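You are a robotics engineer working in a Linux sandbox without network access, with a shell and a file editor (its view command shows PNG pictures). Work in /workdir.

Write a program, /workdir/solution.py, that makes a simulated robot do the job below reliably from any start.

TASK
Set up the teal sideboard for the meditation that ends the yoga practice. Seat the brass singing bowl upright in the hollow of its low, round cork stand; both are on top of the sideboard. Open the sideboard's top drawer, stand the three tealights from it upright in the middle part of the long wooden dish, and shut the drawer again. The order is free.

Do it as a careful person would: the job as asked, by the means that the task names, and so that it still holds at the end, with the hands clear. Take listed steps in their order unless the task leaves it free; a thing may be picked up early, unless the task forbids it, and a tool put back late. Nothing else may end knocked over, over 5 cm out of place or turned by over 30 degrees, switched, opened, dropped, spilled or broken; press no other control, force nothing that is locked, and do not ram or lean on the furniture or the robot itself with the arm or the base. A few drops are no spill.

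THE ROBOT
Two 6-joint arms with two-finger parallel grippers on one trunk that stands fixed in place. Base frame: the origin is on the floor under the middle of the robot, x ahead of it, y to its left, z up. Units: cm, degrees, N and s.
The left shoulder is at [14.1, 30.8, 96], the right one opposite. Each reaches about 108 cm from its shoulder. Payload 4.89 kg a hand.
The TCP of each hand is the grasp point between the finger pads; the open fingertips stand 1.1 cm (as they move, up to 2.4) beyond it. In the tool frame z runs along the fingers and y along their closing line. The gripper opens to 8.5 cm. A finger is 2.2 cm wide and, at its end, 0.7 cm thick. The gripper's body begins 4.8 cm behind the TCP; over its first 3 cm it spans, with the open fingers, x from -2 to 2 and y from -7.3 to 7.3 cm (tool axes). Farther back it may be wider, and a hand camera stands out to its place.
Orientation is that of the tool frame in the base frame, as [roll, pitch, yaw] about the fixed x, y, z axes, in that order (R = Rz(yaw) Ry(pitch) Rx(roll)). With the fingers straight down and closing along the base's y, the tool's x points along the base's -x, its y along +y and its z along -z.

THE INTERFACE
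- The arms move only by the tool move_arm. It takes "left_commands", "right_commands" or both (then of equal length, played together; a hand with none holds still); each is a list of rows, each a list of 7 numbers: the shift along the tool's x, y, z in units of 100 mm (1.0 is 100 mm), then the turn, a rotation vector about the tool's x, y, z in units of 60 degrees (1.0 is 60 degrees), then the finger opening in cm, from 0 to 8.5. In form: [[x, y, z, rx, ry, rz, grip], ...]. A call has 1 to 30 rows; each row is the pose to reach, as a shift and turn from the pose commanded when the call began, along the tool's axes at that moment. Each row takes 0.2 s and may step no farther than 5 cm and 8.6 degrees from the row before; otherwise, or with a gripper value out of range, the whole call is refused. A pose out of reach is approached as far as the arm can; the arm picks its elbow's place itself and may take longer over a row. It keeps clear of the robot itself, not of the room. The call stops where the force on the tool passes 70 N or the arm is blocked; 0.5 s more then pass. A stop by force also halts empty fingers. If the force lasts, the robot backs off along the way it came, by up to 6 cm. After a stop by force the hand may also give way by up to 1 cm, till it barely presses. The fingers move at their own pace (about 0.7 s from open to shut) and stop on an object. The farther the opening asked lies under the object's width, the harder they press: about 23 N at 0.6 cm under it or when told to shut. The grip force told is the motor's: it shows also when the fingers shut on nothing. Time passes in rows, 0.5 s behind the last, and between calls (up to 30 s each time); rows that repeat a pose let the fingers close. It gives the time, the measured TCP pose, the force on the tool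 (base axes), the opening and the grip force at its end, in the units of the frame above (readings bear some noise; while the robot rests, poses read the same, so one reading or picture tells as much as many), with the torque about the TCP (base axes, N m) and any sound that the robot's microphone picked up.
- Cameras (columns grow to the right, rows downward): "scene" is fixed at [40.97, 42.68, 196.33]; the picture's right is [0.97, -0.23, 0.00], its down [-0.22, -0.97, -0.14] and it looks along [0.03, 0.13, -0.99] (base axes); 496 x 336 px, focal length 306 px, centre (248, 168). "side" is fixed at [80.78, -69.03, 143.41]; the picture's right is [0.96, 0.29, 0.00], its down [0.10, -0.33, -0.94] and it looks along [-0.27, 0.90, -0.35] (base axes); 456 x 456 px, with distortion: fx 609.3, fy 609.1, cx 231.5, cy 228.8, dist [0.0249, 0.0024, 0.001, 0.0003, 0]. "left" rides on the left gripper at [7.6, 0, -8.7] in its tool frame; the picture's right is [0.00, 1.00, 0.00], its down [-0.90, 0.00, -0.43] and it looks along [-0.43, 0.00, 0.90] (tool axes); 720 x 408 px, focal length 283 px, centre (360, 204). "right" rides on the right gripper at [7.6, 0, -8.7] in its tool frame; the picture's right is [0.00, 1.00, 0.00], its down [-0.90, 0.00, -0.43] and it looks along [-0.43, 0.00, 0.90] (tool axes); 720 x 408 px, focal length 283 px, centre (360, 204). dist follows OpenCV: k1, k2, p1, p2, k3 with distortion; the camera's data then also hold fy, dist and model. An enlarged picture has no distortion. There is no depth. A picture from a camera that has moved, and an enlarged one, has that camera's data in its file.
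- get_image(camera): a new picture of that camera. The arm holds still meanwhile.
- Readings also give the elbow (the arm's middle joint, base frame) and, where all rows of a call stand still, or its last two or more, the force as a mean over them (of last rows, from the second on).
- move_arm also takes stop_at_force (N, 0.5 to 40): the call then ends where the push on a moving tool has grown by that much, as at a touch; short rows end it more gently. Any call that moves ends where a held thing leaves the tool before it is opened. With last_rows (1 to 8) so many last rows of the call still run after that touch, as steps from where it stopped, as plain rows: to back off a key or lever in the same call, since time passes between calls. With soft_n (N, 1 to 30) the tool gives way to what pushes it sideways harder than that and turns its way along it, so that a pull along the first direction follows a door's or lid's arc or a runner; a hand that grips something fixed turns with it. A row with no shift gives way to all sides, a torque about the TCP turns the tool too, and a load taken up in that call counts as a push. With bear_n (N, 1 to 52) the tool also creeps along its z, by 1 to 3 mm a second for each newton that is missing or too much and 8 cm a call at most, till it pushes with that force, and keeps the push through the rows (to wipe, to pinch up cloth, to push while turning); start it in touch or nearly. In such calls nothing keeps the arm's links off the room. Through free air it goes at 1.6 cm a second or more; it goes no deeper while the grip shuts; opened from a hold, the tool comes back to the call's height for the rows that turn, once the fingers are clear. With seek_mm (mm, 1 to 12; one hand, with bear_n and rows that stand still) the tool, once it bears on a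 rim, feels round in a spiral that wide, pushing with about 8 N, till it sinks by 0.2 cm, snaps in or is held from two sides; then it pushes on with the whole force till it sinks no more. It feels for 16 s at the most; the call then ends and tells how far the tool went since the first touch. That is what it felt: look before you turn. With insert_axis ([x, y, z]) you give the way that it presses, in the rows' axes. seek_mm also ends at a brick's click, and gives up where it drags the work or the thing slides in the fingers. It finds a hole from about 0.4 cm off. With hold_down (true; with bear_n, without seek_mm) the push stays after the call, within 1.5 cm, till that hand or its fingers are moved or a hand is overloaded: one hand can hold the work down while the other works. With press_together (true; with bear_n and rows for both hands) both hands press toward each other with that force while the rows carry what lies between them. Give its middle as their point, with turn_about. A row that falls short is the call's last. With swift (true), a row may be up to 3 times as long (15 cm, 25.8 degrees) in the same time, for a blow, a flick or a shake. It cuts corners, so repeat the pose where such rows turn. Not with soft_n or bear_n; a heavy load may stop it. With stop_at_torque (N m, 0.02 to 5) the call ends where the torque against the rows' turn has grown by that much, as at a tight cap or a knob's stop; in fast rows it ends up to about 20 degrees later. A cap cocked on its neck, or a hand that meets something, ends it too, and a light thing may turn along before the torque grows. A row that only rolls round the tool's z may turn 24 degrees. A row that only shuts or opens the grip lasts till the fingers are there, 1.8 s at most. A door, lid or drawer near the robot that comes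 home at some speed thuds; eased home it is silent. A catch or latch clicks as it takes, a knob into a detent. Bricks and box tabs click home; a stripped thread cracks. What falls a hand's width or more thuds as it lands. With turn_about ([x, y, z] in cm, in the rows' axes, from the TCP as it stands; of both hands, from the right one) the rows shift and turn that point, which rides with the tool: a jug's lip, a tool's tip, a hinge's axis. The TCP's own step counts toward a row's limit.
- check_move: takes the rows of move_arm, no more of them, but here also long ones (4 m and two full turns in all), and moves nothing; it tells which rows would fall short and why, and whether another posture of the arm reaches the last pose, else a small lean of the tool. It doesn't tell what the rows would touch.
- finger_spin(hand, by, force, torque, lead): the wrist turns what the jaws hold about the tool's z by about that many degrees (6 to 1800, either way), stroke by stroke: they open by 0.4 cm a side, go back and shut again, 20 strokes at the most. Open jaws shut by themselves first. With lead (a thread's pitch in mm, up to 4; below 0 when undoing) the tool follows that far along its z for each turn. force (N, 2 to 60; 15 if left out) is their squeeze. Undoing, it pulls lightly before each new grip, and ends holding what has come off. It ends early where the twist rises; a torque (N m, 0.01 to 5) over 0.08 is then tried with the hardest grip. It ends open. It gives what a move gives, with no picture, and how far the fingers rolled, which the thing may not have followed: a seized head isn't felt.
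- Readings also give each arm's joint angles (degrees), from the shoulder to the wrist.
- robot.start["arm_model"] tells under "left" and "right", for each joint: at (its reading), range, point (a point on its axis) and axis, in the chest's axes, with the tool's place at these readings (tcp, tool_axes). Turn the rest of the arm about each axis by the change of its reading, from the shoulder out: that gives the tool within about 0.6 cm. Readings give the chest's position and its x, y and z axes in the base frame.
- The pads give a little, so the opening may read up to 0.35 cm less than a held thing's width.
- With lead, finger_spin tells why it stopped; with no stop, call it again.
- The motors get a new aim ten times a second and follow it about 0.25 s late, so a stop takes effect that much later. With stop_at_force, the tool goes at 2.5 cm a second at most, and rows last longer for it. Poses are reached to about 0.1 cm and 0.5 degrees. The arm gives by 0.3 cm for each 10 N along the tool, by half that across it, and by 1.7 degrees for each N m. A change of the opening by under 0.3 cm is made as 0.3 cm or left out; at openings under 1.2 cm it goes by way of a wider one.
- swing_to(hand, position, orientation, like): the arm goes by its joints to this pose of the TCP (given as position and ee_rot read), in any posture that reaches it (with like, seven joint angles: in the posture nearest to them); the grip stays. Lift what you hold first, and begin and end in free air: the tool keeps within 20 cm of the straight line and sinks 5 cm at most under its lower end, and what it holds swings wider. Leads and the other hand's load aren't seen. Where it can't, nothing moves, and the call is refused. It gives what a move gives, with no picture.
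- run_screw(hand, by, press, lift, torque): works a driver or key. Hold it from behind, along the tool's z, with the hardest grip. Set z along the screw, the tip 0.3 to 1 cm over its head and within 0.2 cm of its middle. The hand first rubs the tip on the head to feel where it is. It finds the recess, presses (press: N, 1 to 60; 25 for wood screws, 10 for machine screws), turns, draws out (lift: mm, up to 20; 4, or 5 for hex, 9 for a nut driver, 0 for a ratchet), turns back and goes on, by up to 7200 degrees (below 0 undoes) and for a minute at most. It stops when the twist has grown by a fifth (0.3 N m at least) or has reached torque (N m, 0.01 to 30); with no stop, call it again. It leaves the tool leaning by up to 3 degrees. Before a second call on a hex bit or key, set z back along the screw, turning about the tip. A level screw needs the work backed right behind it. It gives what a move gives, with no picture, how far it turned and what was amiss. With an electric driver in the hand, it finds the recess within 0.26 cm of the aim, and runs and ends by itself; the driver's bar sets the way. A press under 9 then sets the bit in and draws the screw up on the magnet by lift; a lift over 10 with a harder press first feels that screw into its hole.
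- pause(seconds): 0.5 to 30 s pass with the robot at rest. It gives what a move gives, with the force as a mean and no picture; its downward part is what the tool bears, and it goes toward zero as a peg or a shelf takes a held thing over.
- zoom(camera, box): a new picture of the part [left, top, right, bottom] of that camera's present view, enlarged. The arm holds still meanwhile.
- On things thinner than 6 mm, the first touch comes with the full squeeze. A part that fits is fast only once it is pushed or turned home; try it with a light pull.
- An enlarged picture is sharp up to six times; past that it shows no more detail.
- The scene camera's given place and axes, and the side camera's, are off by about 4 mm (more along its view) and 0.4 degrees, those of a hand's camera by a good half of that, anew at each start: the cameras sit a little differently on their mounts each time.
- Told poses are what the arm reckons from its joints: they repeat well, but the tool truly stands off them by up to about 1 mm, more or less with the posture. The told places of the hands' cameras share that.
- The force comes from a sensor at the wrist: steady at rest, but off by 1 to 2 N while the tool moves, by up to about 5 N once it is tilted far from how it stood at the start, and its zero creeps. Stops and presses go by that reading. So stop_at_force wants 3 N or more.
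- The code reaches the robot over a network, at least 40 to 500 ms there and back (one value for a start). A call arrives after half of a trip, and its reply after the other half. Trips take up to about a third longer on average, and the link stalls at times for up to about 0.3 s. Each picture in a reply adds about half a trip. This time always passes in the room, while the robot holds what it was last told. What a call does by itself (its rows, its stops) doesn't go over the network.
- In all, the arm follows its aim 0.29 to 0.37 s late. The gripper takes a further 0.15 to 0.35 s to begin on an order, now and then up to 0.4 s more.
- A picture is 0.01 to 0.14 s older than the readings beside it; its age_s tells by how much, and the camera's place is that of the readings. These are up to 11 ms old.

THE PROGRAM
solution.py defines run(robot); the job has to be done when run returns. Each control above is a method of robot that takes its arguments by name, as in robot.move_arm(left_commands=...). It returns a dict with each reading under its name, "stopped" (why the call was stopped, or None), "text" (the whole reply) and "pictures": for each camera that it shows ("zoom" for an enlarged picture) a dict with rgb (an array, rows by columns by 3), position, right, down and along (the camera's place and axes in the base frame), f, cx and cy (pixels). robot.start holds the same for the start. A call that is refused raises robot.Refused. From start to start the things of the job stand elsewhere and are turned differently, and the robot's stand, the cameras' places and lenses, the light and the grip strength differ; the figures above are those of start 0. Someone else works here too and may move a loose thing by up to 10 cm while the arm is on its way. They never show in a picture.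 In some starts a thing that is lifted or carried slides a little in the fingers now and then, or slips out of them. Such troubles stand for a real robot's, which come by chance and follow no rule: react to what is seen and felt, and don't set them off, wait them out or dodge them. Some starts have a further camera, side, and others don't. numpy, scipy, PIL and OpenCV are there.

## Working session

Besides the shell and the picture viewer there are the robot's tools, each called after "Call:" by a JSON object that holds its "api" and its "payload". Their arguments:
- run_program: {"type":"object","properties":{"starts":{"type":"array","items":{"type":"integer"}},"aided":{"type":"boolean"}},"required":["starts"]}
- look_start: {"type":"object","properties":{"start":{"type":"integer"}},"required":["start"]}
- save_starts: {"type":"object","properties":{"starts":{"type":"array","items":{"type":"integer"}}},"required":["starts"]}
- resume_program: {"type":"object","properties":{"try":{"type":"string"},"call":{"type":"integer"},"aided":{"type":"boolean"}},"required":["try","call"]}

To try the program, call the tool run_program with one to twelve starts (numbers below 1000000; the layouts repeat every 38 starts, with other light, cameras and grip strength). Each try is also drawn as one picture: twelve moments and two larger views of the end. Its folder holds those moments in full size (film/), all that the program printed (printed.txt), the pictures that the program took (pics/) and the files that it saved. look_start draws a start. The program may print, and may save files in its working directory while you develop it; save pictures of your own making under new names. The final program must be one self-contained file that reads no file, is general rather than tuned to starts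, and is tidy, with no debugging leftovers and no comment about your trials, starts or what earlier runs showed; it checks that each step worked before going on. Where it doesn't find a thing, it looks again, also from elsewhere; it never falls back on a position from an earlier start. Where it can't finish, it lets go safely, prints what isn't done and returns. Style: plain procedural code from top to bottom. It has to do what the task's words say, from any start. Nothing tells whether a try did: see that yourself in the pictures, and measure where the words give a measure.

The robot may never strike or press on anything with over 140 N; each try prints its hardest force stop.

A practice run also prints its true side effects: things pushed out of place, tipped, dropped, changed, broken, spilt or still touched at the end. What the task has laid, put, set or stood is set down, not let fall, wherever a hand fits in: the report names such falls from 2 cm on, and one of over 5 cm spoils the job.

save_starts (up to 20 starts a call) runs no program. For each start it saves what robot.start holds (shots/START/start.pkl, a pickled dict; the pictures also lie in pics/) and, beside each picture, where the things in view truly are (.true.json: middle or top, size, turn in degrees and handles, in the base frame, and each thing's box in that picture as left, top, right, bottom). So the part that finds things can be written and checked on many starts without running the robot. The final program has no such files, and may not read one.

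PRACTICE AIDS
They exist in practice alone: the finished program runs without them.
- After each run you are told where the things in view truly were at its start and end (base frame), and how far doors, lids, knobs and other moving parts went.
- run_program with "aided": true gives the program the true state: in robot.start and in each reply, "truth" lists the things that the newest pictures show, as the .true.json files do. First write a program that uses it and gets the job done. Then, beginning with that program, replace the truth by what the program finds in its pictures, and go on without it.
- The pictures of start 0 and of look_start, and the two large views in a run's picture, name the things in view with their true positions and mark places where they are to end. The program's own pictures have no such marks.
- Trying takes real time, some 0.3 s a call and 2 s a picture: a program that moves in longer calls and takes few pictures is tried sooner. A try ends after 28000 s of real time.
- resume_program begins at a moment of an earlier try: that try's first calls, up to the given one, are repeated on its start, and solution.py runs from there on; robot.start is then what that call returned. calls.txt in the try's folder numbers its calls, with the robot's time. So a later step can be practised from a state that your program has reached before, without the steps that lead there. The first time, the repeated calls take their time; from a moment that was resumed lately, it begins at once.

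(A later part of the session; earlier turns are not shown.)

Call:
{"api": "run_program", "payload": {"starts": [88,89,93,99,100,101,102,103,104,105,106,108], "aided": true}}

```text
start 88: the program ran to its end; ended at 364 s after 144 calls; force stops 0; side effects: none; picture: runs/029_start88/film.png
truly, at the start (base frame, cm): singing bowl middle [98.8, 22.5, 94.7], turned 17.0 degrees; bowl ring top [96.5, 3.0, 91.3], turned -90.0 degrees; top drawer of the sideboard middle [83.1, -15.0, 78.3], slid to 0.0 (shut 0.0, open 24.0); long dish top [83.2, -4.5, 91.3], turned -90.0 degrees; lace runner middle [74.8, -17.3, 90.5], its own corners [[70.4, 36.9, 90.6], [69.9, -71.0, 90.6], [78.4, -71.5, 90.6], [78.8, 36.5, 90.6]], 100% lying open; round white shell middle [82.0, -39.8, 99.9], turned -165.0 degrees
truly, at the end (base frame, cm): singing bowl middle [96.9, 2.8, 95.7], turned 18.0 degrees; bowl ring top [96.9, 2.8, 91.3], turned -90.0 degrees; top drawer of the sideboard middle [83.1, -15.0, 78.3], slid to 0.0 (shut 0.0, open 24.0); tealight middle [83.1, -10.4, 92.1], turned 45.0 degrees; long dish top [83.2, -4.5, 91.3], turned -90.0 degrees; tealight middle [83.2, -4.5, 92.1], turned 168.0 degrees; tealight middle [83.3, 1.4, 92.1], turned 40.0 degrees
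truly, parts that move: top drawer of the sideboard slides from 0 (shut) to 240 (open) mm: 0 at the start, 0 to 240 on the way, 0 at the end; second drawer of the sideboard slides from 0 (shut) to 240 (open) mm: 0 at the start, 0 to 0 on the way, 0 at the end; middle drawer of the sideboard slides from 0 (shut) to 240 (open) mm: 0 at the start, 0 to 0 on the way, 0 at the end; right glass door of the sideboard turns from 0 (shut) to 105 (open) degrees: 0 at the start, 0 to 0 on the way, 0 at the end; left glass door of the sideboard turns from 0 (shut) to 105 (open) degrees: 0 at the start, 0 to 0 on the way, 0 at the end

start 89: the program ran to its end; ended at 493 s after 217 calls; force stops 0; side effects: bowl ring was pushed out of place; picture: runs/029_start89/film.png
truly, at the start (base frame, cm): singing bowl middle [89.0, 20.7, 94.7], turned 165.0 degrees; bowl ring top [89.8, 1.1, 91.3], turned -10.0 degrees; top drawer of the sideboard middle [73.1, -20.0, 78.3], slid to 0.0 (shut 0.0, open 24.0); long dish top [69.7, -6.4, 91.4], turned -86.0 degrees; round white shell middle [72.0, -44.8, 99.9], turned -165.0 degrees; candle glass middle [76.2, -34.2, 98.0], turned -90.0 degrees; pale blue candle middle [76.2, -34.2, 96.6], turned -90.0 degrees; small wooden plinth middle [72.5, -44.2, 93.6], turned -100.0 degrees; lace runner middle [64.8, -22.3, 90.5], its own corners [[60.4, 31.9, 90.6], [59.9, -76.0, 90.6], [68.4, -76.5, 90.6], [68.8, 31.5, 90.6]], 100% lying open; sailboat picture in the dark frame middle [88.5, -52.0, 107.8], turned -97.0 degrees; white conch shell middle [72.7, -65.3, 96.8], turned -145.0 degrees; long wooden dish middle [69.7, -6.4, 93.1], turned -86.0 degrees
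truly, at the end (base frame, cm): singing bowl middle [86.8, -3.1, 95.6], turned 168.0 degrees; bowl ring top [86.8, -3.1, 91.3], turned -8.0 degrees; top drawer of the sideboard middle [73.1, -20.0, 78.3], slid to 0.0 (shut 0.0, open 24.0); tealight middle [70.3, -12.5, 92.2], turned 29.0 degrees; long dish top [69.9, -6.4, 91.4], turned -87.0 degrees; tealight middle [69.6, -0.5, 92.2], turned 88.0 degrees; tealight middle [69.9, -6.6, 92.2], turned -168.0 degrees; white conch shell middle [72.7, -65.3, 96.8], turned -145.0 degrees; round white shell middle [72.0, -44.8, 99.9], turned -165.0 degrees; carved stopper middle [85.0, 70.0, 102.1], turned -90.0 degrees; sailboat picture in the dark frame middle [88.5, -52.0, 107.8], turned -97.0 degrees
truly, parts that move: top drawer of the sideboard slides from 0 (shut) to 240 (open) mm: 0 at the start, 0 to 240 on the way, 0 at the end; second drawer of the sideboard slides from 0 (shut) to 240 (open) mm: 0 at the start, 0 to 0 on the way, 0 at the end; middle drawer of the sideboard slides from 0 (shut) to 240 (open) mm: 0 at the start, 0 to 0 on the way, 0 at the end; left glass door of the sideboard turns from 0 (shut) to 105 (open) degrees: 0 at the start, 0 to 0 on the way, 0 at the end; right glass door of the sideboard turns from 0 (shut) to 105 (open) degrees: 0 at the start, 0 to 0 on the way, 0 at the end
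Setback: the bowl does not come down in the stand.
Setback: the stand is not where it was.

start 93: the program ran to its end; ended at 483 s after 183 calls; force stops 0; side effects: none; picture: runs/029_start93/film.png
truly, at the start (base frame, cm): singing bowl middle [87.7, 30.8, 94.7], turned -90.0 degrees; bowl ring top [99.4, 15.4, 91.3], turned -88.0 degrees; top drawer of the sideboard middle [83.1, -10.0, 78.3], slid to 0.0 (shut 0.0, open 24.0); long dish top [83.2, 0.5, 91.3], turned -90.0 degrees; round white shell middle [82.0, -34.8, 99.9], turned -165.0 degrees; lace runner middle [74.8, -12.3, 90.5], its own corners [[70.4, 41.9, 90.6], [69.9, -66.0, 90.6], [78.4, -66.5, 90.6], [78.8, 41.5, 90.6]], 100% lying open; small wooden plinth middle [82.5, -34.2, 93.6], turned -100.0 degrees; candle glass middle [86.2, -24.2, 98.0], turned -90.0 degrees; pale blue candle middle [86.2, -24.2, 96.6], turned -90.0 degrees
truly, at the end (base frame, cm): singing bowl middle [96.8, 15.2, 95.7], turned -85.0 degrees; bowl ring top [96.8, 15.3, 91.3], turned -88.0 degrees; top drawer of the sideboard middle [83.1, -10.0, 78.3], slid to 0.0 (shut 0.0, open 24.0); tealight middle [83.2, -5.6, 92.1], turned 147.0 degrees; long dish top [83.2, 0.5, 91.3], turned -90.0 degrees; tealight middle [83.3, 6.4, 92.1], turned 30.0 degrees; tealight middle [83.0, 0.6, 92.1], turned 70.0 degrees
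truly, parts that move: top drawer of the sideboard slides from 0 (shut) to 240 (open) mm: 0 at the start, 0 to 240 on the way, 0 at the end; second drawer of the sideboard slides from 0 (shut) to 240 (open) mm: 0 at the start, 0 to 0 on the way, 0 at the end; middle drawer of the sideboard slides from 0 (shut) to 240 (open) mm: 0 at the start, 0 to 0 on the way, 0 at the end; left glass door of the sideboard turns from 0 (shut) to 105 (open) degrees: 0 at the start, 0 to 0 on the way, 0 at the end; right glass door of the sideboard turns from 0 (shut) to 105 (open) degrees: 0 at the start, 0 to 0 on the way, 0 at the end
Setback: the tealight is not where it was.

start 99: the program ran to its end; ended at 355 s after 150 calls; force stops 0; side effects: none; picture: runs/029_start99/film.png
truly, at the start (base frame, cm): singing bowl middle [84.0, 31.0, 94.7], turned -90.0 degrees; bowl ring top [93.1, 10.7, 91.3], turned 72.0 degrees; top drawer of the sideboard middle [78.1, -10.0, 78.3], slid to 0.0 (shut 0.0, open 24.0); long dish top [78.2, 0.5, 91.3], turned -90.0 degrees; round white shell middle [77.0, -34.8, 99.9], turned -165.0 degrees; lace runner middle [69.8, -12.3, 90.5], its own corners [[65.4, 41.9, 90.6], [64.9, -66.0, 90.6], [73.4, -66.5, 90.6], [73.8, 41.5, 90.6]], 100% lying open; candle glass middle [81.2, -24.2, 98.0], turned -90.0 degrees; pale blue candle middle [81.2, -24.2, 96.6], turned -90.0 degrees; small wooden plinth middle [77.5, -34.2, 93.6], turned -100.0 degrees; long wooden dish middle [78.2, 0.5, 93.0], turned -90.0 degrees
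truly, at the end (base frame, cm): singing bowl middle [92.0, 10.7, 95.7], turned -84.0 degrees; bowl ring top [92.0, 10.7, 91.3], turned 71.0 degrees; top drawer of the sideboard middle [78.1, -10.0, 78.3], slid to -0.0 (shut 0.0, open 24.0); tealight middle [78.0, -5.4, 92.1], turned 136.0 degrees; long dish top [78.2, 0.5, 91.3], turned -90.0 degrees; tealight middle [78.0, 0.5, 92.1], turned -154.0 degrees; tealight middle [78.2, 6.6, 92.1], turned -105.0 degrees; white conch shell middle [77.7, -55.3, 96.8], turned -145.0 degrees; ink flower tile middle [81.6, 49.5, 98.7], turned -122.0 degrees
truly, parts that move: top drawer of the sideboard slides from 0 (shut) to 240 (open) mm: 0 at the start, 0 to 240 on the way, -0 at the end; second drawer of the sideboard slides from 0 (shut) to 240 (open) mm: 0 at the start, 0 to 0 on the way, 0 at the end; middle drawer of the sideboard slides from 0 (shut) to 240 (open) mm: 0 at the start, 0 to 0 on the way, 0 at the end; right glass door of the sideboard turns from 0 (shut) to 105 (open) degrees: 0 at the start, 0 to 0 on the way, 0 at the end; left glass door of the sideboard turns from 0 (shut) to 105 (open) degrees: 0 at the start, 0 to 0 on the way, 0 at the end

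start 100: the program ran to its end; ended at 343 s after 142 calls; force stops 0; side effects: none; picture: runs/029_start100/film.png
truly, at the start (base frame, cm): singing bowl middle [89.9, 27.5, 94.7], turned -111.0 degrees; bowl ring top [87.3, 2.8, 91.3], turned -57.0 degrees; top drawer of the sideboard middle [73.1, -10.0, 78.3], slid to 0.0 (shut 0.0, open 24.0); long dish top [73.2, 0.5, 91.3], turned -90.0 degrees; ink flower tile middle [76.6, 49.5, 98.7], turned -122.0 degrees
truly, at the end (base frame, cm): singing bowl middle [87.3, 2.7, 95.7], turned -105.0 degrees; bowl ring top [87.3, 2.8, 91.3], turned -58.0 degrees; top drawer of the sideboard middle [73.1, -10.0, 78.3], slid to -0.0 (shut 0.0, open 24.0); tealight middle [73.2, 6.6, 92.1], turned -99.0 degrees; long dish top [73.2, 0.5, 91.3], turned -90.0 degrees; tealight middle [73.0, 0.7, 92.1], turned 151.0 degrees; tealight middle [73.0, -5.4, 92.1], turned 99.0 degrees; white conch shell middle [72.7, -55.3, 96.8], turned -145.0 degrees; ink flower tile middle [76.6, 49.5, 98.7], turned -122.0 degrees; cork lid middle [87.5, 51.0, 126.6], turned -90.0 degrees; carved stopper middle [85.0, 80.0, 102.1], turned -90.0 degrees
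truly, parts that move: top drawer of the sideboard slides from 0 (shut) to 240 (open) mm: 0 at the start, 0 to 240 on the way, -0 at the end; second drawer of the sideboard slides from 0 (shut) to 240 (open) mm: 0 at the start, 0 to 0 on the way, 0 at the end; middle drawer of the sideboard slides from 0 (shut) to 240 (open) mm: 0 at the start, 0 to 0 on the way, 0 at the end; right glass door of the sideboard turns from 0 (shut) to 105 (open) degrees: 0 at the start, 0 to 0 on the way, 0 at the end

start 101: the program ran to its end; ended at 508 s after 184 calls; force stops 0; side effects: none; picture: runs/029_start101/film.png
truly, at the start (base frame, cm): singing bowl middle [80.4, 24.1, 94.7], turned 174.0 degrees; bowl ring top [86.5, 3.0, 91.3], turned -90.0 degrees; top drawer of the sideboard middle [73.1, -15.0, 78.3], slid to 0.0 (shut 0.0, open 24.0); long dish top [73.2, -4.5, 91.3], turned -90.0 degrees; lace runner middle [64.8, -17.3, 90.5], its own corners [[60.4, 36.9, 90.6], [59.9, -71.0, 90.6], [68.4, -71.5, 90.6], [68.8, 36.5, 90.6]], 100% lying open; round white shell middle [72.0, -39.8, 99.9], turned -165.0 degrees; candle glass middle [76.2, -29.2, 98.0], turned -90.0 degrees; pale blue candle middle [76.2, -29.2, 96.6], turned -90.0 degrees; small wooden plinth middle [72.5, -39.2, 93.6], turned -100.0 degrees; long wooden dish middle [73.2, -4.5, 93.0], turned -90.0 degrees; sailboat picture in the dark frame middle [88.5, -47.0, 107.8], turned -97.0 degrees
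truly, at the end (base frame, cm): singing bowl middle [86.5, 2.9, 95.7], turned -179.0 degrees; bowl ring top [86.5, 2.9, 91.3], turned -90.0 degrees; top drawer of the sideboard middle [73.1, -15.0, 78.3], slid to 0.0 (shut 0.0, open 24.0); tealight middle [73.1, -4.4, 92.1], turned 29.0 degrees; long dish top [73.2, -4.5, 91.3], turned -90.0 degrees; tealight middle [73.1, 1.6, 92.1], turned 171.0 degrees; tealight middle [73.2, -10.5, 92.1], turned 153.0 degrees; white conch shell middle [72.7, -60.3, 96.8], turned -145.0 degrees; ink flower tile middle [76.6, 44.5, 98.7], turned -122.0 degrees; round white shell middle [72.0, -39.8, 99.9], turned -165.0 degrees
truly, parts that move: top drawer of the sideboard slides from 0 (shut) to 240 (open) mm: 0 at the start, 0 to 240 on the way, 0 at the end; second drawer of the sideboard slides from 0 (shut) to 240 (open) mm: 0 at the start, 0 to 0 on the way, 0 at the end; middle drawer of the sideboard slides from 0 (shut) to 240 (open) mm: 0 at the start, 0 to 0 on the way, 0 at the end; right glass door of the sideboard turns from 0 (shut) to 105 (open) degrees: 0 at the start, 0 to 0 on the way, 0 at the end; left glass door of the sideboard turns from 0 (shut) to 105 (open) degrees: 0 at the start, 0 to 0 on the way, 0 at the end
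Setback: the tealight is not where it was.

start 102: the program ran to its end; ended at 417 s after 172 calls; force stops 0; side effects: none; picture: runs/029_start102/film.png
truly, at the start (base frame, cm): singing bowl middle [88.0, 20.9, 94.7], turned 22.0 degrees; bowl ring top [87.9, -0.5, 91.3], turned -88.0 degrees; top drawer of the sideboard middle [73.1, -20.0, 78.3], slid to 0.0 (shut 0.0, open 24.0); long dish top [73.2, -9.5, 91.3], turned -90.0 degrees; lace runner middle [64.8, -22.3, 90.5], its own corners [[60.4, 31.9, 90.6], [59.9, -76.0, 90.6], [68.4, -76.5, 90.6], [68.8, 31.5, 90.6]], 100% lying open; round white shell middle [72.0, -44.8, 99.9], turned -165.0 degrees; candle glass middle [76.2, -34.2, 98.0], turned -90.0 degrees; pale blue candle middle [76.2, -34.2, 96.6], turned -90.0 degrees; long wooden dish middle [73.2, -9.5, 93.0], turned -90.0 degrees; small wooden plinth middle [72.5, -44.2, 93.6], turned -100.0 degrees; ink flower tile middle [76.6, 39.5, 98.7], turned -122.0 degrees
truly, at the end (base frame, cm): singing bowl middle [87.0, -0.5, 95.6], turned 26.0 degrees; bowl ring top [86.9, -0.5, 91.3], turned -88.0 degrees; top drawer of the sideboard middle [73.1, -20.0, 78.3], slid to 0.0 (shut 0.0, open 24.0); tealight middle [73.1, -15.4, 92.1], turned -14.0 degrees; long dish top [73.2, -9.5, 91.3], turned -90.0 degrees; tealight middle [73.2, -3.5, 92.1], turned -151.0 degrees; tealight middle [73.2, -9.4, 92.1], turned 10.0 degrees; white conch shell middle [72.7, -65.3, 96.8], turned -145.0 degrees; round white shell middle [72.0, -44.8, 99.9], turned -165.0 degrees; carved stopper middle [85.0, 70.0, 102.1], turned -90.0 degrees; sailboat picture in the dark frame middle [88.5, -52.0, 107.8], turned -97.0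 degrees
truly, parts that move: top drawer of the sideboard slides from 0 (shut) to 240 (open) mm: 0 at the start, 0 to 240 on the way, 0 at the end; second drawer of the sideboard slides from 0 (shut) to 240 (open) mm: 0 at the start, 0 to 0 on the way, 0 at the end; middle drawer of the sideboard slides from 0 (shut) to 240 (open) mm: 0 at the start, 0 to 0 on the way, 0 at the end; left glass door of the sideboard turns from 0 (shut) to 105 (open) degrees: 0 at the start, 0 to 0 on the way, 0 at the end; right glass door of the sideboard turns from 0 (shut) to 105 (open) degrees: 0 at the start, 0 to 0 on the way, 0 at the end

start 103: the program ran to its end; ended at 350 s after 152 calls; force stops 0; side effects: none; picture: runs/029_start103/film.png
truly, at the start (base frame, cm): singing bowl middle [94.0, 24.1, 94.7], turned -15.0 degrees; bowl ring top [95.2, 7.3, 91.3], turned -178.0 degrees; top drawer of the sideboard middle [78.1, -15.0, 78.3], slid to 0.0 (shut 0.0, open 24.0); long dish top [78.2, -4.5, 91.3], turned -90.0 degrees
truly, at the end (base frame, cm): singing bowl middle [91.8, 7.1, 95.7], turned -13.0 degrees; bowl ring top [91.8, 7.2, 91.3], turned -179.0 degrees; top drawer of the sideboard middle [78.1, -15.0, 78.3], slid to -0.0 (shut 0.0, open 24.0); tealight middle [78.2, -10.5, 92.1], turned -80.0 degrees; long dish top [78.2, -4.5, 91.3], turned -90.0 degrees; tealight middle [78.1, -4.4, 92.1], turned -151.0 degrees; tealight middle [78.0, 1.5, 92.1], turned 162.0 degrees; white conch shell middle [77.7, -60.3, 96.8], turned -145.0 degrees
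truly, parts that move: top drawer of the sideboard slides from 0 (shut) to 240 (open) mm: 0 at the start, 0 to 240 on the way, -0 at the end; second drawer of the sideboard slides from 0 (shut) to 240 (open) mm: 0 at the start, 0 to 0 on the way, 0 at the end; middle drawer of the sideboard slides from 0 (shut) to 240 (open) mm: 0 at the start, 0 to 0 on the way, 0 at the end; right glass door of the sideboard turns from 0 (shut) to 105 (open) degrees: 0 at the start, 0 to 0 on the way, 0 at the end; left glass door of the sideboard turns from 0 (shut) to 105 (open) degrees: 0 at the start, 0 to 0 on the way, 0 at the end

start 104: the program ran to its end; ended at 465 s after 198 calls; force stops 0; side effects: none; picture: runs/029_start104/film.png
truly, at the start (base frame, cm): singing bowl middle [84.0, 21.0, 94.7], turned -90.0 degrees; bowl ring top [94.6, 0.9, 91.3], turned 61.0 degrees; top drawer of the sideboard middle [78.1, -20.0, 78.3], slid to 0.0 (shut 0.0, open 24.0); long dish top [76.5, -6.4, 91.3], turned 90.0 degrees; lace runner middle [69.8, -22.3, 90.5], its own corners [[65.4, 32.0, 90.6], [64.9, -76.0, 90.6], [73.4, -76.5, 90.6], [73.8, 31.5, 90.6]], 100% lying open; round white shell middle [77.0, -44.8, 99.9], turned -165.0 degrees; candle glass middle [81.2, -34.2, 98.0], turned -90.0 degrees; pale blue candle middle [81.2, -34.2, 96.6], turned -90.0 degrees; small wooden plinth middle [77.5, -44.2, 93.6], turned -100.0 degrees
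truly, at the end (base frame, cm): singing bowl middle [91.8, 0.8, 95.7], turned -85.0 degrees; bowl ring top [91.8, 0.9, 91.3], turned 62.0 degrees; top drawer of the sideboard middle [78.1, -20.0, 78.3], slid to 0.0 (shut 0.0, open 24.0); tealight middle [76.6, -12.5, 92.2], turned 67.0 degrees; long dish top [76.5, -6.4, 91.3], turned 90.0 degrees; tealight middle [76.4, -0.2, 92.2], turned 73.0 degrees; tealight middle [76.6, -6.5, 92.2], turned 94.0 degrees; white conch shell middle [77.7, -65.3, 96.8], turned -145.0 degrees; round white shell middle [77.0, -44.8, 99.9], turned -165.0 degrees
truly, parts that move: top drawer of the sideboard slides from 0 (shut) to 240 (open) mm: 0 at the start, 0 to 240 on the way, 0 at the end; second drawer of the sideboard slides from 0 (shut) to 240 (open) mm: 0 at the start, 0 to 0 on the way, 0 at the end; middle drawer of the sideboard slides from 0 (shut) to 240 (open) mm: 0 at the start, 0 to 0 on the way, 0 at the end; left glass door of the sideboard turns from 0 (shut) to 105 (open) degrees: 0 at the start, 0 to 0 on the way, 0 at the end; right glass door of the sideboard turns from 0 (shut) to 105 (open) degrees: 0 at the start, 0 to 0 on the way, 0 at the end
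Setback: there is no room for the hand at the tealight.

start 105: the program ran to its end; ended at 406 s after 172 calls; force stops 0; side effects: none; picture: runs/029_start105/film.png
truly, at the start (base frame, cm): singing bowl middle [79.0, 31.0, 94.7], turned -90.0 degrees; bowl ring top [89.2, 11.7, 91.3], turned 89.0 degrees; top drawer of the sideboard middle [73.1, -10.0, 78.3], slid to 0.0 (shut 0.0, open 24.0); long dish top [73.2, 0.5, 91.3], turned -90.0 degrees; round white shell middle [72.0, -34.8, 99.9], turned -165.0 degrees; lace runner middle [64.8, -12.3, 90.5], its own corners [[60.4, 41.9, 90.6], [59.9, -66.0, 90.6], [68.4, -66.5, 90.6], [68.8, 41.5, 90.6]], 100% lying open; candle glass middle [76.2, -24.2, 98.0], turned -90.0 degrees; pale blue candle middle [76.2, -24.2, 96.6], turned -90.0 degrees; small wooden plinth middle [72.5, -34.2, 93.6], turned -100.0 degrees
truly, at the end (base frame, cm): singing bowl middle [86.8, 11.6, 95.7], turned -85.0 degrees; bowl ring top [86.8, 11.7, 91.3], turned 89.0 degrees; top drawer of the sideboard middle [73.1, -10.0, 78.3], slid to -0.0 (shut 0.0, open 24.0); tealight middle [73.0, -5.3, 92.1], turned -82.0 degrees; long dish top [73.2, 0.5, 91.3], turned -90.0 degrees; tealight middle [73.2, 6.6, 92.1], turned -153.0 degrees; tealight middle [73.0, 0.6, 92.1], turned 63.0 degrees; white conch shell middle [72.7, -55.3, 96.8], turned -145.0 degrees; ink flower tile middle [76.6, 49.5, 98.7], turned -122.0 degrees; cork lid middle [87.5, 51.0, 126.6], turned -90.0 degrees; blue speckled glass ball middle [87.5, 51.0, 133.9], turned -90.0 degrees; carved stopper middle [85.0, 80.0, 102.1], turned -90.0 degrees
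truly, parts that move: top drawer of the sideboard slides from 0 (shut) to 240 (open) mm: 0 at the start, 0 to 240 on the way, -0 at the end; second drawer of the sideboard slides from 0 (shut) to 240 (open) mm: 0 at the start, 0 to 0 on the way, 0 at the end; middle drawer of the sideboard slides from 0 (shut) to 240 (open) mm: 0 at the start, 0 to 0 on the way, 0 at the end; left glass door of the sideboard turns from 0 (shut) to 105 (open) degrees: 0 at the start, 0 to 0 on the way, 0 at the end

start 106: the program ran to its end; ended at 344 s after 149 calls; force stops 0; side effects: none; picture: runs/029_start106/film.png
truly, at the start (base frame, cm): singing bowl middle [94.3, 33.1, 94.7], turned -1.0 degrees; bowl ring top [99.6, 11.6, 91.3], turned -167.0 degrees; top drawer of the sideboard middle [83.1, -10.0, 78.3], slid to 0.0 (shut 0.0, open 24.0); long dish top [83.2, 0.5, 91.3], turned -90.0 degrees
truly, at the end (base frame, cm): singing bowl middle [97.1, 11.5, 95.6], turned 4.0 degrees; bowl ring top [97.1, 11.5, 91.3], turned -167.0 degrees; top drawer of the sideboard middle [83.1, -10.0, 78.3], slid to 0.0 (shut 0.0, open 24.0); tealight middle [83.0, -5.4, 92.1], turned 138.0 degrees; long dish top [83.2, 0.5, 91.3], turned -90.0 degrees; tealight middle [83.1, 6.6, 92.1], turned 152.0 degrees; tealight middle [83.1, 0.6, 92.1], turned -96.0 degrees
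truly, parts that move: top drawer of the sideboard slides from 0 (shut) to 240 (open) mm: 0 at the start, 0 to 240 on the way, 0 at the end; second drawer of the sideboard slides from 0 (shut) to 240 (open) mm: 0 at the start, 0 to 0 on the way, 0 at the end; middle drawer of the sideboard slides from 0 (shut) to 240 (open) mm: 0 at the start, 0 to 0 on the way, 0 at the end; left glass door of the sideboard turns from 0 (shut) to 105 (open) degrees: 0 at the start, 0 to 0 on the way, 0 at the end; right glass door of the sideboard turns from 0 (shut) to 105 (open) degrees: 0 at the start, 0 to 0 on the way, 0 at the end

start 108: the program ran to its end; ended at 409 s after 159 calls; force stops 0; side effects: none; picture: runs/029_start108/film.png
truly, at the start (base frame, cm): singing bowl middle [85.3, 21.8, 94.7], turned 87.0 degrees; bowl ring top [96.3, 2.7, 91.3], turned 141.0 degrees; top drawer of the sideboard middle [78.1, -20.0, 78.3], slid to 0.0 (shut 0.0, open 24.0); long dish top [78.2, -9.5, 91.3], turned -90.0 degrees; lace runner middle [69.8, -22.3, 90.5], its own corners [[65.4, 31.9, 90.6], [64.9, -76.0, 90.6], [73.4, -76.5, 90.6], [73.8, 31.5, 90.6]], 100% lying open; ink flower tile middle [81.6, 39.5, 98.7], turned -122.0 degrees; round white shell middle [77.0, -44.8, 99.9], turned -165.0 degrees; candle glass middle [81.2, -34.2, 98.0], turned -90.0 degrees; pale blue candle middle [81.2, -34.2, 96.6], turned -90.0 degrees; long wooden dish middle [78.2, -9.5, 93.0], turned -90.0 degrees; small wooden plinth middle [77.5, -44.2, 93.6], turned -100.0 degrees
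truly, at the end (base frame, cm): singing bowl middle [92.0, 2.6, 95.7], turned 92.0 degrees; bowl ring top [92.0, 2.6, 91.3], turned 140.0 degrees; top drawer of the sideboard middle [78.1, -20.0, 78.3], slid to -0.0 (shut 0.0, open 24.0); tealight middle [78.2, -15.5, 92.1], turned -36.0 degrees; long dish top [78.2, -9.5, 91.3], turned -90.0 degrees; tealight middle [78.0, -3.6, 92.1], turned 27.0 degrees; tealight middle [78.1, -9.6, 92.1], turned 83.0 degrees; white conch shell middle [77.7, -65.3, 96.8], turned -145.0 degrees; round white shell middle [77.0, -44.8, 99.9], turned -165.0 degrees
truly, parts that move: top drawer of the sideboard slides from 0 (shut) to 240 (open) mm: 0 at the start, 0 to 240 on the way, -0 at the end; second drawer of the sideboard slides from 0 (shut) to 240 (open) mm: 0 at the start, 0 to 0 on the way, 0 at the end; middle drawer of the sideboard slides from 0 (shut) to 240 (open) mm: 0 at the start, 0 to 0 on the way, 0 at the end; left glass door of the sideboard turns from 0 (shut) to 105 (open) degrees: 0 at the start, 0 to 0 on the way, 0 at the end; right glass door of the sideboard turns from 0 (shut) to 105 (open) degrees: 0 at the start, 0 to 0 on the way, 0 at the end
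```

```bash
cd /workdir; awk '/look overview\/seat_bowl/{f=1} f' runs/029_start89/trace.txt | sed 's/stopped in row/STOP/; s/(left hand).*//' | cut -c1-190 | head -120; python3 tools/summ.py runs/029* | cut -c1-170
```

```text
116 look overview/seat_bowl
   F dish [69.99, -6.14, 95.55, -86.93, 0.0, 0.0] ERR [-0.25, 0.1, 0.07]
   F bowl [89.02, 21.03, 99.18, 0.0, -1.45, 4.05] ERR ([0.02, 0.33], 94.7, 0)
117 t 283.4 l 16 [57.02, 3.06, 117.05, 72.5, -5.8, -0.0] uv (-2.08, 23.0) F [-0.3, 0.0, -0.6] w 8.53 {} 
118 t 287.3 l 16 [55.08, 6.04, 103.97, 144.7, -29.8, -0.3] uv (-4.03, 25.98) F [-1.0, 0.3, 0.5] w 8.53 {} 
119 t 290.2 l 11 [83.48, 6.1, 104.04, 145.0, -29.8, 0.2] uv (24.37, 26.06) F [-1.3, 0.1, -0.6] w 8.53 {} 
120 look confirm/ready_stand
   F stand [89.78, 1.03, 92.5, 0.0, 0.0, 0.0] ERR [-0.02, -0.07]
121 t 292.1 l 5 [88.52, 1.14, 104.0, 145.3, -30.1, -0.2] uv (29.42, 21.1) F [-1.0, 0.5, -0.3] w 0.0 {} 
122 t 296.2 l 17 [88.6, 1.16, 96.13, 144.8, -30.2, -0.2] uv (29.5, 21.12) F [-1.1, 0.1, 0.2] w 0.0 {'stop_at_force': 4} 
123 t 299.0 l 12 [88.57, 1.21, 95.1, 144.8, -30.2, -0.2] uv (29.47, 21.17) F [-0.7, 0.2, 1.1] w 0.0 {'stop_at_force': 3.5} STOP 11 
124 t 300.5 l 4 [88.57, 1.21, 95.09, 144.8, -30.3, -0.2] uv (29.47, 21.17) F [-0.2, 0.1, 2.8] w 0.0 {} 
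125 t 303.0 l 9 [85.63, 1.21, 95.08, 144.9, -30.2, 0.0] uv (26.53, 21.17) F [0.3, -0.2, 2.7] w 0.0 {'stop_at_force': 12} 
126 t 304.9 l 6 [85.69, 1.19, 97.98, 144.9, -30.1, 0.0] uv (26.59, 21.15) F [-0.8, 0.3, -0.4] w 0.0 {} 
127 t 306.9 l 6 [85.67, 1.21, 104.0, 144.9, -30.1, 0.0] uv (26.57, 21.17) F [-1.0, 0.6, -0.7] w 0.0 {} 
128 t 308.6 l 5 [80.22, 5.62, 104.01, 145.1, -30.1, 0.3] uv (21.11, 25.58) F [-0.7, 0.1, -0.1] w 8.48 {} 
129 look confirm/ready_stand
   F stand [87.16, 1.06, 92.5, 0.0, 0.0, 0.0] ERR [-0.04, -0.04]
130 t 310.5 l 5 [85.99, 1.17, 104.01, 144.9, -29.8, 0.0] uv (26.89, 21.13) F [-0.8, 0.4, -0.7] w 0.0 {} 
131 t 314.6 l 17 [85.99, 1.21, 96.05, 144.9, -29.9, -0.0] uv (26.89, 21.17) F [-1.2, 0.1, 0.2] w 0.0 {'stop_at_force': 4} 
132 t 317.6 l 12 [85.99, 1.24, 95.1, 144.9, -29.9, -0.0] uv (26.89, 21.2) F [-0.9, 0.5, 1.2] w 0.0 {'stop_at_force': 3.5} STOP 12 
133 t 319.1 l 4 [85.99, 1.24, 95.1, 144.9, -30.0, 0.0] uv (26.89, 21.2) F [-0.8, 0.1, 2.7] w 0.0 {} 
134 t 320.3 l 2 [85.64, 1.28, 95.11, 144.9, -30.2, -0.1] uv (26.54, 21.24) F [0.1, 0.3, 2.2] w 0.0 {'stop_at_force': 12} 
135 t 322.2 l 6 [85.64, 1.26, 97.91, 144.9, -30.0, -0.1] uv (26.54, 21.22) F [-1.0, 0.0, -0.4] w 0.0 {} 
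136 t 324.1 l 6 [85.62, 1.26, 104.06, 144.9, -30.0, -0.1] uv (26.52, 21.22) F [-0.7, 0.3, -0.5] w 0.0 {} 
137 t 325.8 l 5 [80.27, 5.63, 103.92, 145.1, -30.0, 0.2] uv (21.16, 25.59) F [-0.8, 0.3, -0.5] w 8.48 {} 
138 look confirm/ready_stand
   F stand [86.8, 1.09, 92.5, 0.0, 0.0, 0.0] ERR [-0.1, -0.01]
139 t 327.9 l 6 [84.09, 15.63, 107.02, 139.8, -30.0, -0.0] uv (24.98, 35.59) F [-1.2, 0.1, -0.5] w 3.51 {} 
140 look confirm/take_bowl
   F bowl [89.0, 20.75, 98.69, 0.0, -1.04, 1.77] ERR ([-0.0, 0.05], 94.7, 0)
141 t 329.6 l 4 [84.15, 15.33, 107.0, 139.8, -30.0, -0.1] uv (25.04, 35.29) F [-1.0, 0.3, -0.2] w 3.51 {} 
142 t 333.1 l 14 [84.11, 15.32, 101.95, 140.3, -30.0, -0.1] uv (25.0, 35.28) F [-1.6, 0.1, -0.2] w 3.51 {'stop_at_force': 4} 
143 look confirm/take_bowl
   F bowl [89.0, 20.68, 98.38, 0.0, 1.56, -0.02] ERR ([0.0, -0.02], 94.7, 0)
144 t 334.8 l 4 [84.12, 15.21, 101.95, 139.8, -30.0, -0.1] uv (25.01, 35.17) F [-0.7, -0.1, 0.0] w 3.51 {} 
145 t 338.3 l 14 [84.12, 15.25, 97.18, 139.8, -30.0, -0.1] uv (25.01, 35.21) F [-1.1, -0.2, -0.2] w 3.51 {'stop_at_force': 4} 
146 look take_bowl/seat_bowl
   F bowl [88.97, 20.72, 98.33, 0.0, 1.17, -1.58] ERR ([-0.03, 0.02], 94.7, 0)
147 t 340.2 l 2 [84.15, 15.23, 97.21, 139.6, -30.1, 0.0] uv (25.04, 35.19) F [1.1, -1.1, 1.3] w 0.81 {} 
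148 t 341.7 l 4 [84.07, 15.3, 97.23, 140.0, -30.0, 0.1] uv (24.96, 35.26) F [-0.3, -0.4, -2.2] w 0.81 {} 
149 t 343.8 l 7 [81.13, 15.23, 97.56, 140.0, -30.2, 0.1] uv (22.02, 35.19) F [0.0, -0.1, -2.6] w 0.81 {'stop_at_force': 8} 
150 t 345.8 l 5 [81.17, 15.24, 100.52, 140.6, -30.0, 0.9] uv (22.06, 35.2) F [-1.2, 0.2, -6.8] w 0.39 {'stop_at_force': 12} 
151 t 348.3 l 7 [79.09, 11.38, 100.95, 139.9, -30.1, -0.7] uv (19.98, 31.34) F [-1.1, 0.2, -6.4] w 0.39 {'stop_at_force': 12} 
152 look seat_bowl/attempt
   F stand [86.84, 1.02, 92.5, 0.0, 0.0, 0.0] ERR [-0.06, -0.08]
153 t 355.6 l 21 [80.4, -4.25, 101.22, 132.9, -34.0, -9.9] uv (21.3, 15.71) F [-1.8, 1.4, -4.5] w 0.39 {'stop_at_force': 12} 
154 look seat_bowl/attempt
155 t 357.7 l 7 [81.22, -4.33, 101.19, 132.5, -30.6, -9.8] uv (22.12, 15.63) F [-0.1, -0.1, -3.4] w 0.39 {'stop_at_force': 5} STOP 6 
## Setback: the bowl does not come down in the stand.
156 t 359.8 l 7 [78.97, 11.44, 101.19, 140.3, -29.6, 0.4] uv (19.86, 31.4) F [-1.1, 0.0, -6.7] w 0.39 {} 
157 t 362.6 l 19 [78.99, 11.52, 100.06, 140.2, -29.6, 0.3] uv (19.88, 31.48) F [-1.2, -0.1, -4.9] w 0.39 {'stop_at_force': 3.5} STOP 11 
158 t 364.3 l 2 [79.0, 11.5, 100.06, 140.3, -29.4, 0.4] uv (19.89, 31.46) F [-1.5, 0.4, -0.6] w 3.48 {} 
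159 t 366.0 l 5 [79.01, 11.51, 102.04, 140.3, -29.4, 0.4] uv (19.9, 31.47) F [-0.8, 0.6, -0.5] w 3.48 {} 
160 t 367.6 l 4 [78.98, 11.5, 104.04, 140.3, -29.4, 0.4] uv (19.87, 31.46) F [-0.9, 0.0, -0.4] w 3.48 {} 
161 t 370.1 l 9 [55.18, 11.48, 104.02, 140.3, -29.4, 0.3] uv (-3.93, 31.42) F [-0.6, 0.5, 0.0] w 3.48 {} 
162 t 373.8 l 15 [57.16, 5.81, 117.01, 70.1, -5.9, 0.2] uv (-1.95, 25.75) F [-0.3, -0.1, -1.3] w 8.48 {} 
163 t 377.5 l 15 [59.0, -0.0, 130.01, -0.1, 17.9, -0.0] uv (-0.1, 19.94) F [-0.3, 0.2, -0.8] w 8.48 {} 
164 look overview/seat_bowl
   F dish [70.02, -6.16, 95.55, -86.94, 0.0, 0.0] ERR [-0.24, 0.13, 0.06]
   F bowl [84.27, 17.04, 98.86, 0.0, 0.8, 2.95] ERR ([0.27, 0.34], 94.7, 0)
165 t 381.6 l 15 [57.14, 3.15, 116.99, 70.0, -6.0, -0.2] uv (-1.96, 23.09) F [-0.4, -0.3, -0.6] w 8.48 {} 
166 t 385.3 l 15 [55.07, 6.27, 104.0, 140.0, -29.7, 0.0] uv (-4.04, 26.21) F [-1.3, 0.3, 0.0] w 8.48 {} 
167 t 388.0 l 10 [80.67, 6.26, 104.09, 140.0, -30.1, 0.2] uv (21.56, 26.22) F [-1.3, 0.5, -0.3] w 8.48 {} 
168 look confirm/ready_stand
   F stand [87.55, -3.14, 92.5, 0.0, 0.0, 0.0] ERR [-0.05, -0.04]
## Setback: the stand is not where it was.
169 t 390.1 l 5 [80.65, 6.28, 106.07, 140.0, -30.2, 0.1] uv (21.54, 26.24) F [-1.4, 0.6, -0.7] w 8.48 {} 
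170 t 392.8 l 10 [55.07, 6.27, 106.07, 140.0, -30.2, 0.1] uv (-4.04, 26.21) F [-0.8, 0.3, -0.6] w 8.48 {} 
171 t 396.5 l 15 [57.14, 3.12, 117.99, 69.9, -5.9, -0.2] uv (-1.96, 23.06) F [-0.8, -0.5, -1.1] w 8.48 {} 
172 t 400.2 l 15 [59.18, 0.05, 130.02, 0.1, 17.6, 0.0] uv (0.08, 20.0) F [-0.7, 0.2, -0.9] w 8.48 {} 
173 look overview/seat_bowl
   F dish [70.04, -6.12, 95.55, -86.95, 0.0, 0.0] ERR [-0.27, 0.16, 0.05]
   F bowl [84.24, 17.09, 98.9, 0.0, 0.82, 3.35] ERR ([0.24, 0.39], 94.7, 0)
174 t 402.1 l 5 [55.07, 0.06, 129.99, 0.1, 17.6, 0.0] uv (-4.03, 20.0) F [0.1, 0.3, -0.3] w 8.48 {} 
175 t 406.1 l 16 [55.13, 0.76, 116.98, 72.3, -6.1, -0.2] uv (-3.97, 20.7) F [-0.7, 0.1, -0.4] w 8.48 {} 
176 t 410.0 l 16 [55.09, 1.43, 104.06, 145.1, -29.8, 0.3] uv (-4.01, 21.37) F [-1.1, 0.3, -0.3] w 8.48 {} 
177 t 412.7 l 10 [81.02, 1.53, 104.07, 144.9, -30.0, 0.0] uv (21.92, 21.49) F [-1.6, 0.2, -0.1] w 8.48 {} 
178 look confirm/ready_stand
   F stand [87.58, -3.1, 92.5, 0.0, 0.0, 0.0] ERR [-0.02, -0.0]
179 t 414.6 l 5 [86.32, -2.94, 104.13, 144.8, -30.3, -0.4] uv (27.22, 17.02) F [-1.4, 0.4, -0.1] w 0.0 {} 
180 t 418.9 l 18 [86.39, -2.96, 96.1, 144.9, -30.0, 0.0] uv (27.29, 17.0) F [-1.3, 0.6, 0.4] w 0.0 {'stop_at_force': 4} 
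181 t 421.9 l 12 [86.36, -2.96, 95.11, 144.9, -30.0, 0.0] uv (27.26, 17.0) F [-1.1, 0.5, 0.5] w 0.0 {'stop_at_force': 3.5} STOP 12 
182 t 423.4 l 4 [86.42, -2.96, 95.08, 144.9, -30.1, -0.1] uv (27.32, 17.0) F [-0.7, 0.0, 2.5] w 0.0 {} 
183 t 424.7 l 3 [85.71, -2.95, 95.09, 144.9, -30.1, -0.2] uv (26.61, 17.01) F [0.3, 1.2, 3.3] w 0.0 {'stop_at_force': 12} 
184 t 426.6 l 6 [85.66, -2.94, 98.01, 144.9, -30.0, 0.0] uv (26.56, 17.02) F [-0.9, 0.6, -0.4] w 0.0 {} 
185 t 428.5 l 6 [85.64, -2.92, 103.93, 144.9, -30.0, 0.0] uv (26.54, 17.04) F [-1.1, 0.4, -0.5] w 0.0 {} 
186 t 430.2 l 5 [80.27, 1.43, 104.04, 145.5, -30.2, 0.1] uv (21.17, 21.39) F [-1.0, 0.6, -0.4] w 8.53 {} 
187 look confirm/ready_stand
   F stand [86.79, -3.08, 92.5, 0.0, 0.0, 0.0] ERR [-0.01, -0.08]
188 t 432.4 l 6 [79.39, 11.71, 106.67, 139.5, -29.6, -0.1] uv (20.28, 31.67) F [-1.2, 0.7, -0.3] w 3.48 {} 
189 look confirm/take_bowl
   F bowl [83.97, 16.76, 98.5, 0.0, 0.51, 0.22] ERR ([-0.03, 0.06], 94.7, 0)
190 t 434.1 l 4 [79.09, 11.3, 106.67, 140.3, -29.9, 0.4] uv (19.98, 31.26) F [-1.5, 0.7, 0.0] w 3.48 {} 
191 t 437.6 l 14 [79.08, 11.31, 101.73, 140.1, -30.3, 0.0] uv (19.97, 31.27) F [-1.8, 0.6, 0.0] w 3.48 {'stop_at_force': 4} 
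192 look confirm/take_bowl
   F bowl [83.95, 16.77, 98.47, 0.0, 1.12, -0.24] ERR ([-0.05, 0.07], 94.7, 0)
193 t 439.3 l 4 [79.09, 11.4, 101.74, 140.1, -30.3, 0.0] uv (19.98, 31.36) F [-1.1, 0.7, 0.2] w 3.48 {} 
194 t 442.7 l 13 [79.02, 11.4, 97.23, 139.6, -29.6, -0.1] uv (19.91, 31.36) F [-1.6, 0.9, 0.0] w 3.48 {'stop_at_force': 4} 
195 look take_bowl/seat_bowl
   F bowl [83.96, 16.81, 98.3, 0.0, 0.24, -1.89] ERR ([-0.04, 0.11], 94.7, 0)
196 t 444.8 l 2 [79.06, 11.38, 97.26, 139.4, -29.6, -0.1] uv (19.95, 31.34) F [0.8, 0.7, 1.3] w 0.81 {} 
197 t 446.9 l 6 [79.01, 11.35, 100.75, 139.7, -29.6, 0.1] uv (19.9, 31.31) F [-1.0, 0.7, -6.7] w 0.75 {'stop_at_force': 12} 
198 t 449.3 l 7 [79.1, 7.28, 100.74, 140.0, -30.1, -0.2] uv (19.99, 27.24) F [-1.2, 1.1, -6.0] w 0.75 {'stop_at_force': 12} 
199 look seat_bowl/attempt
   F stand [86.83, -3.12, 92.5, 0.0, 0.0, 0.0] ERR [0.03, -0.12]
200 t 456.9 l 22 [80.9, -8.94, 101.42, 140.0, -30.1, -0.2] uv (21.8, 11.02) F [-1.3, 0.8, -6.3] w 0.68 {'stop_at_force': 12} 
201 look seat_bowl/attempt
202 t 459.0 l 6 [82.28, -8.84, 100.8, 140.0, -30.1, -0.2] uv (23.18, 11.12) F [-1.0, 0.8, -5.8] w 0.68 {'stop_at_force': 5} 
203 t 463.6 l 20 [82.33, -8.83, 98.58, 139.8, -30.1, -0.6] uv (23.23, 11.13) F [-1.7, 0.8, -5.2] w 0.68 {'stop_at_force': 3.5} STOP 20 
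204 t 465.1 l 4 [82.31, -8.86, 98.52, 139.7, -30.0, -1.0] uv (23.21, 11.1) F [-1.0, 0.8, -0.7] w 0.68 {} 
205 t 466.6 l 4 [82.31, -8.84, 98.46, 139.5, -30.0, -1.3] uv (23.21, 11.12) F [-1.5, 0.2, 2.5] w 0.68 {} 
206 t 469.0 l 2 [82.31, -8.86, 98.45, 139.3, -30.0, -1.7] uv (23.21, 11.1) F [-1.2, 1.0, -0.4] w 3.48 {} 
207 t 470.7 l 5 [82.35, -8.78, 100.09, 140.0, -30.2, -0.4] uv (23.25, 11.18) F [-1.0, 1.2, -0.1] w 3.51 {} 
208 t 472.5 l 5 [82.35, -8.79, 104.02, 140.0, -30.2, -0.4] uv (23.25, 11.17) F [-1.2, 1.0, -0.4] w 3.51 {} 
209 t 474.2 l 5 [82.35, -8.77, 107.8, 140.0, -30.2, -0.4] uv (23.25, 11.19) F [-1.2, 1.2, -0.9] w 3.51 {} 
210 look confirm/seat_bowl
   F bowl [86.75, -2.99, 99.67, 0.0, -2.08, 1.61] ERR ([-0.05, 0.11], 95.6, 2)
211 t 477.1 l 10 [55.11, -8.7, 112.08, 140.0, -30.3, -0.5] uv (-3.99, 11.24) F [-0.6, 0.7, -0.5] w 3.48 {} 
212 t 483.0 l 26 [49.29, 66.98, 125.1, -0.1, -0.2, -0.3] uv (-9.85, 86.92) F [-0.6, 0.0, -0.4] w 3.48 {} Traceback (most recent call last):
  File "/workdir/tools/summ.py", line 12, in <module>
    first=re.search(r'look loose_lights.*\n   F lights.*true (.*)',tr); job=[e for e in L if e['tag'].startswith('loose')][0]['job']; y=np.radians(job['yaw'])
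                                                                            ~~~~~~~~~~~~~~~~~~~~~~~~~~~~~~~~~~~~~~~~~~~~~~^^^
IndexError: list index out of range
```

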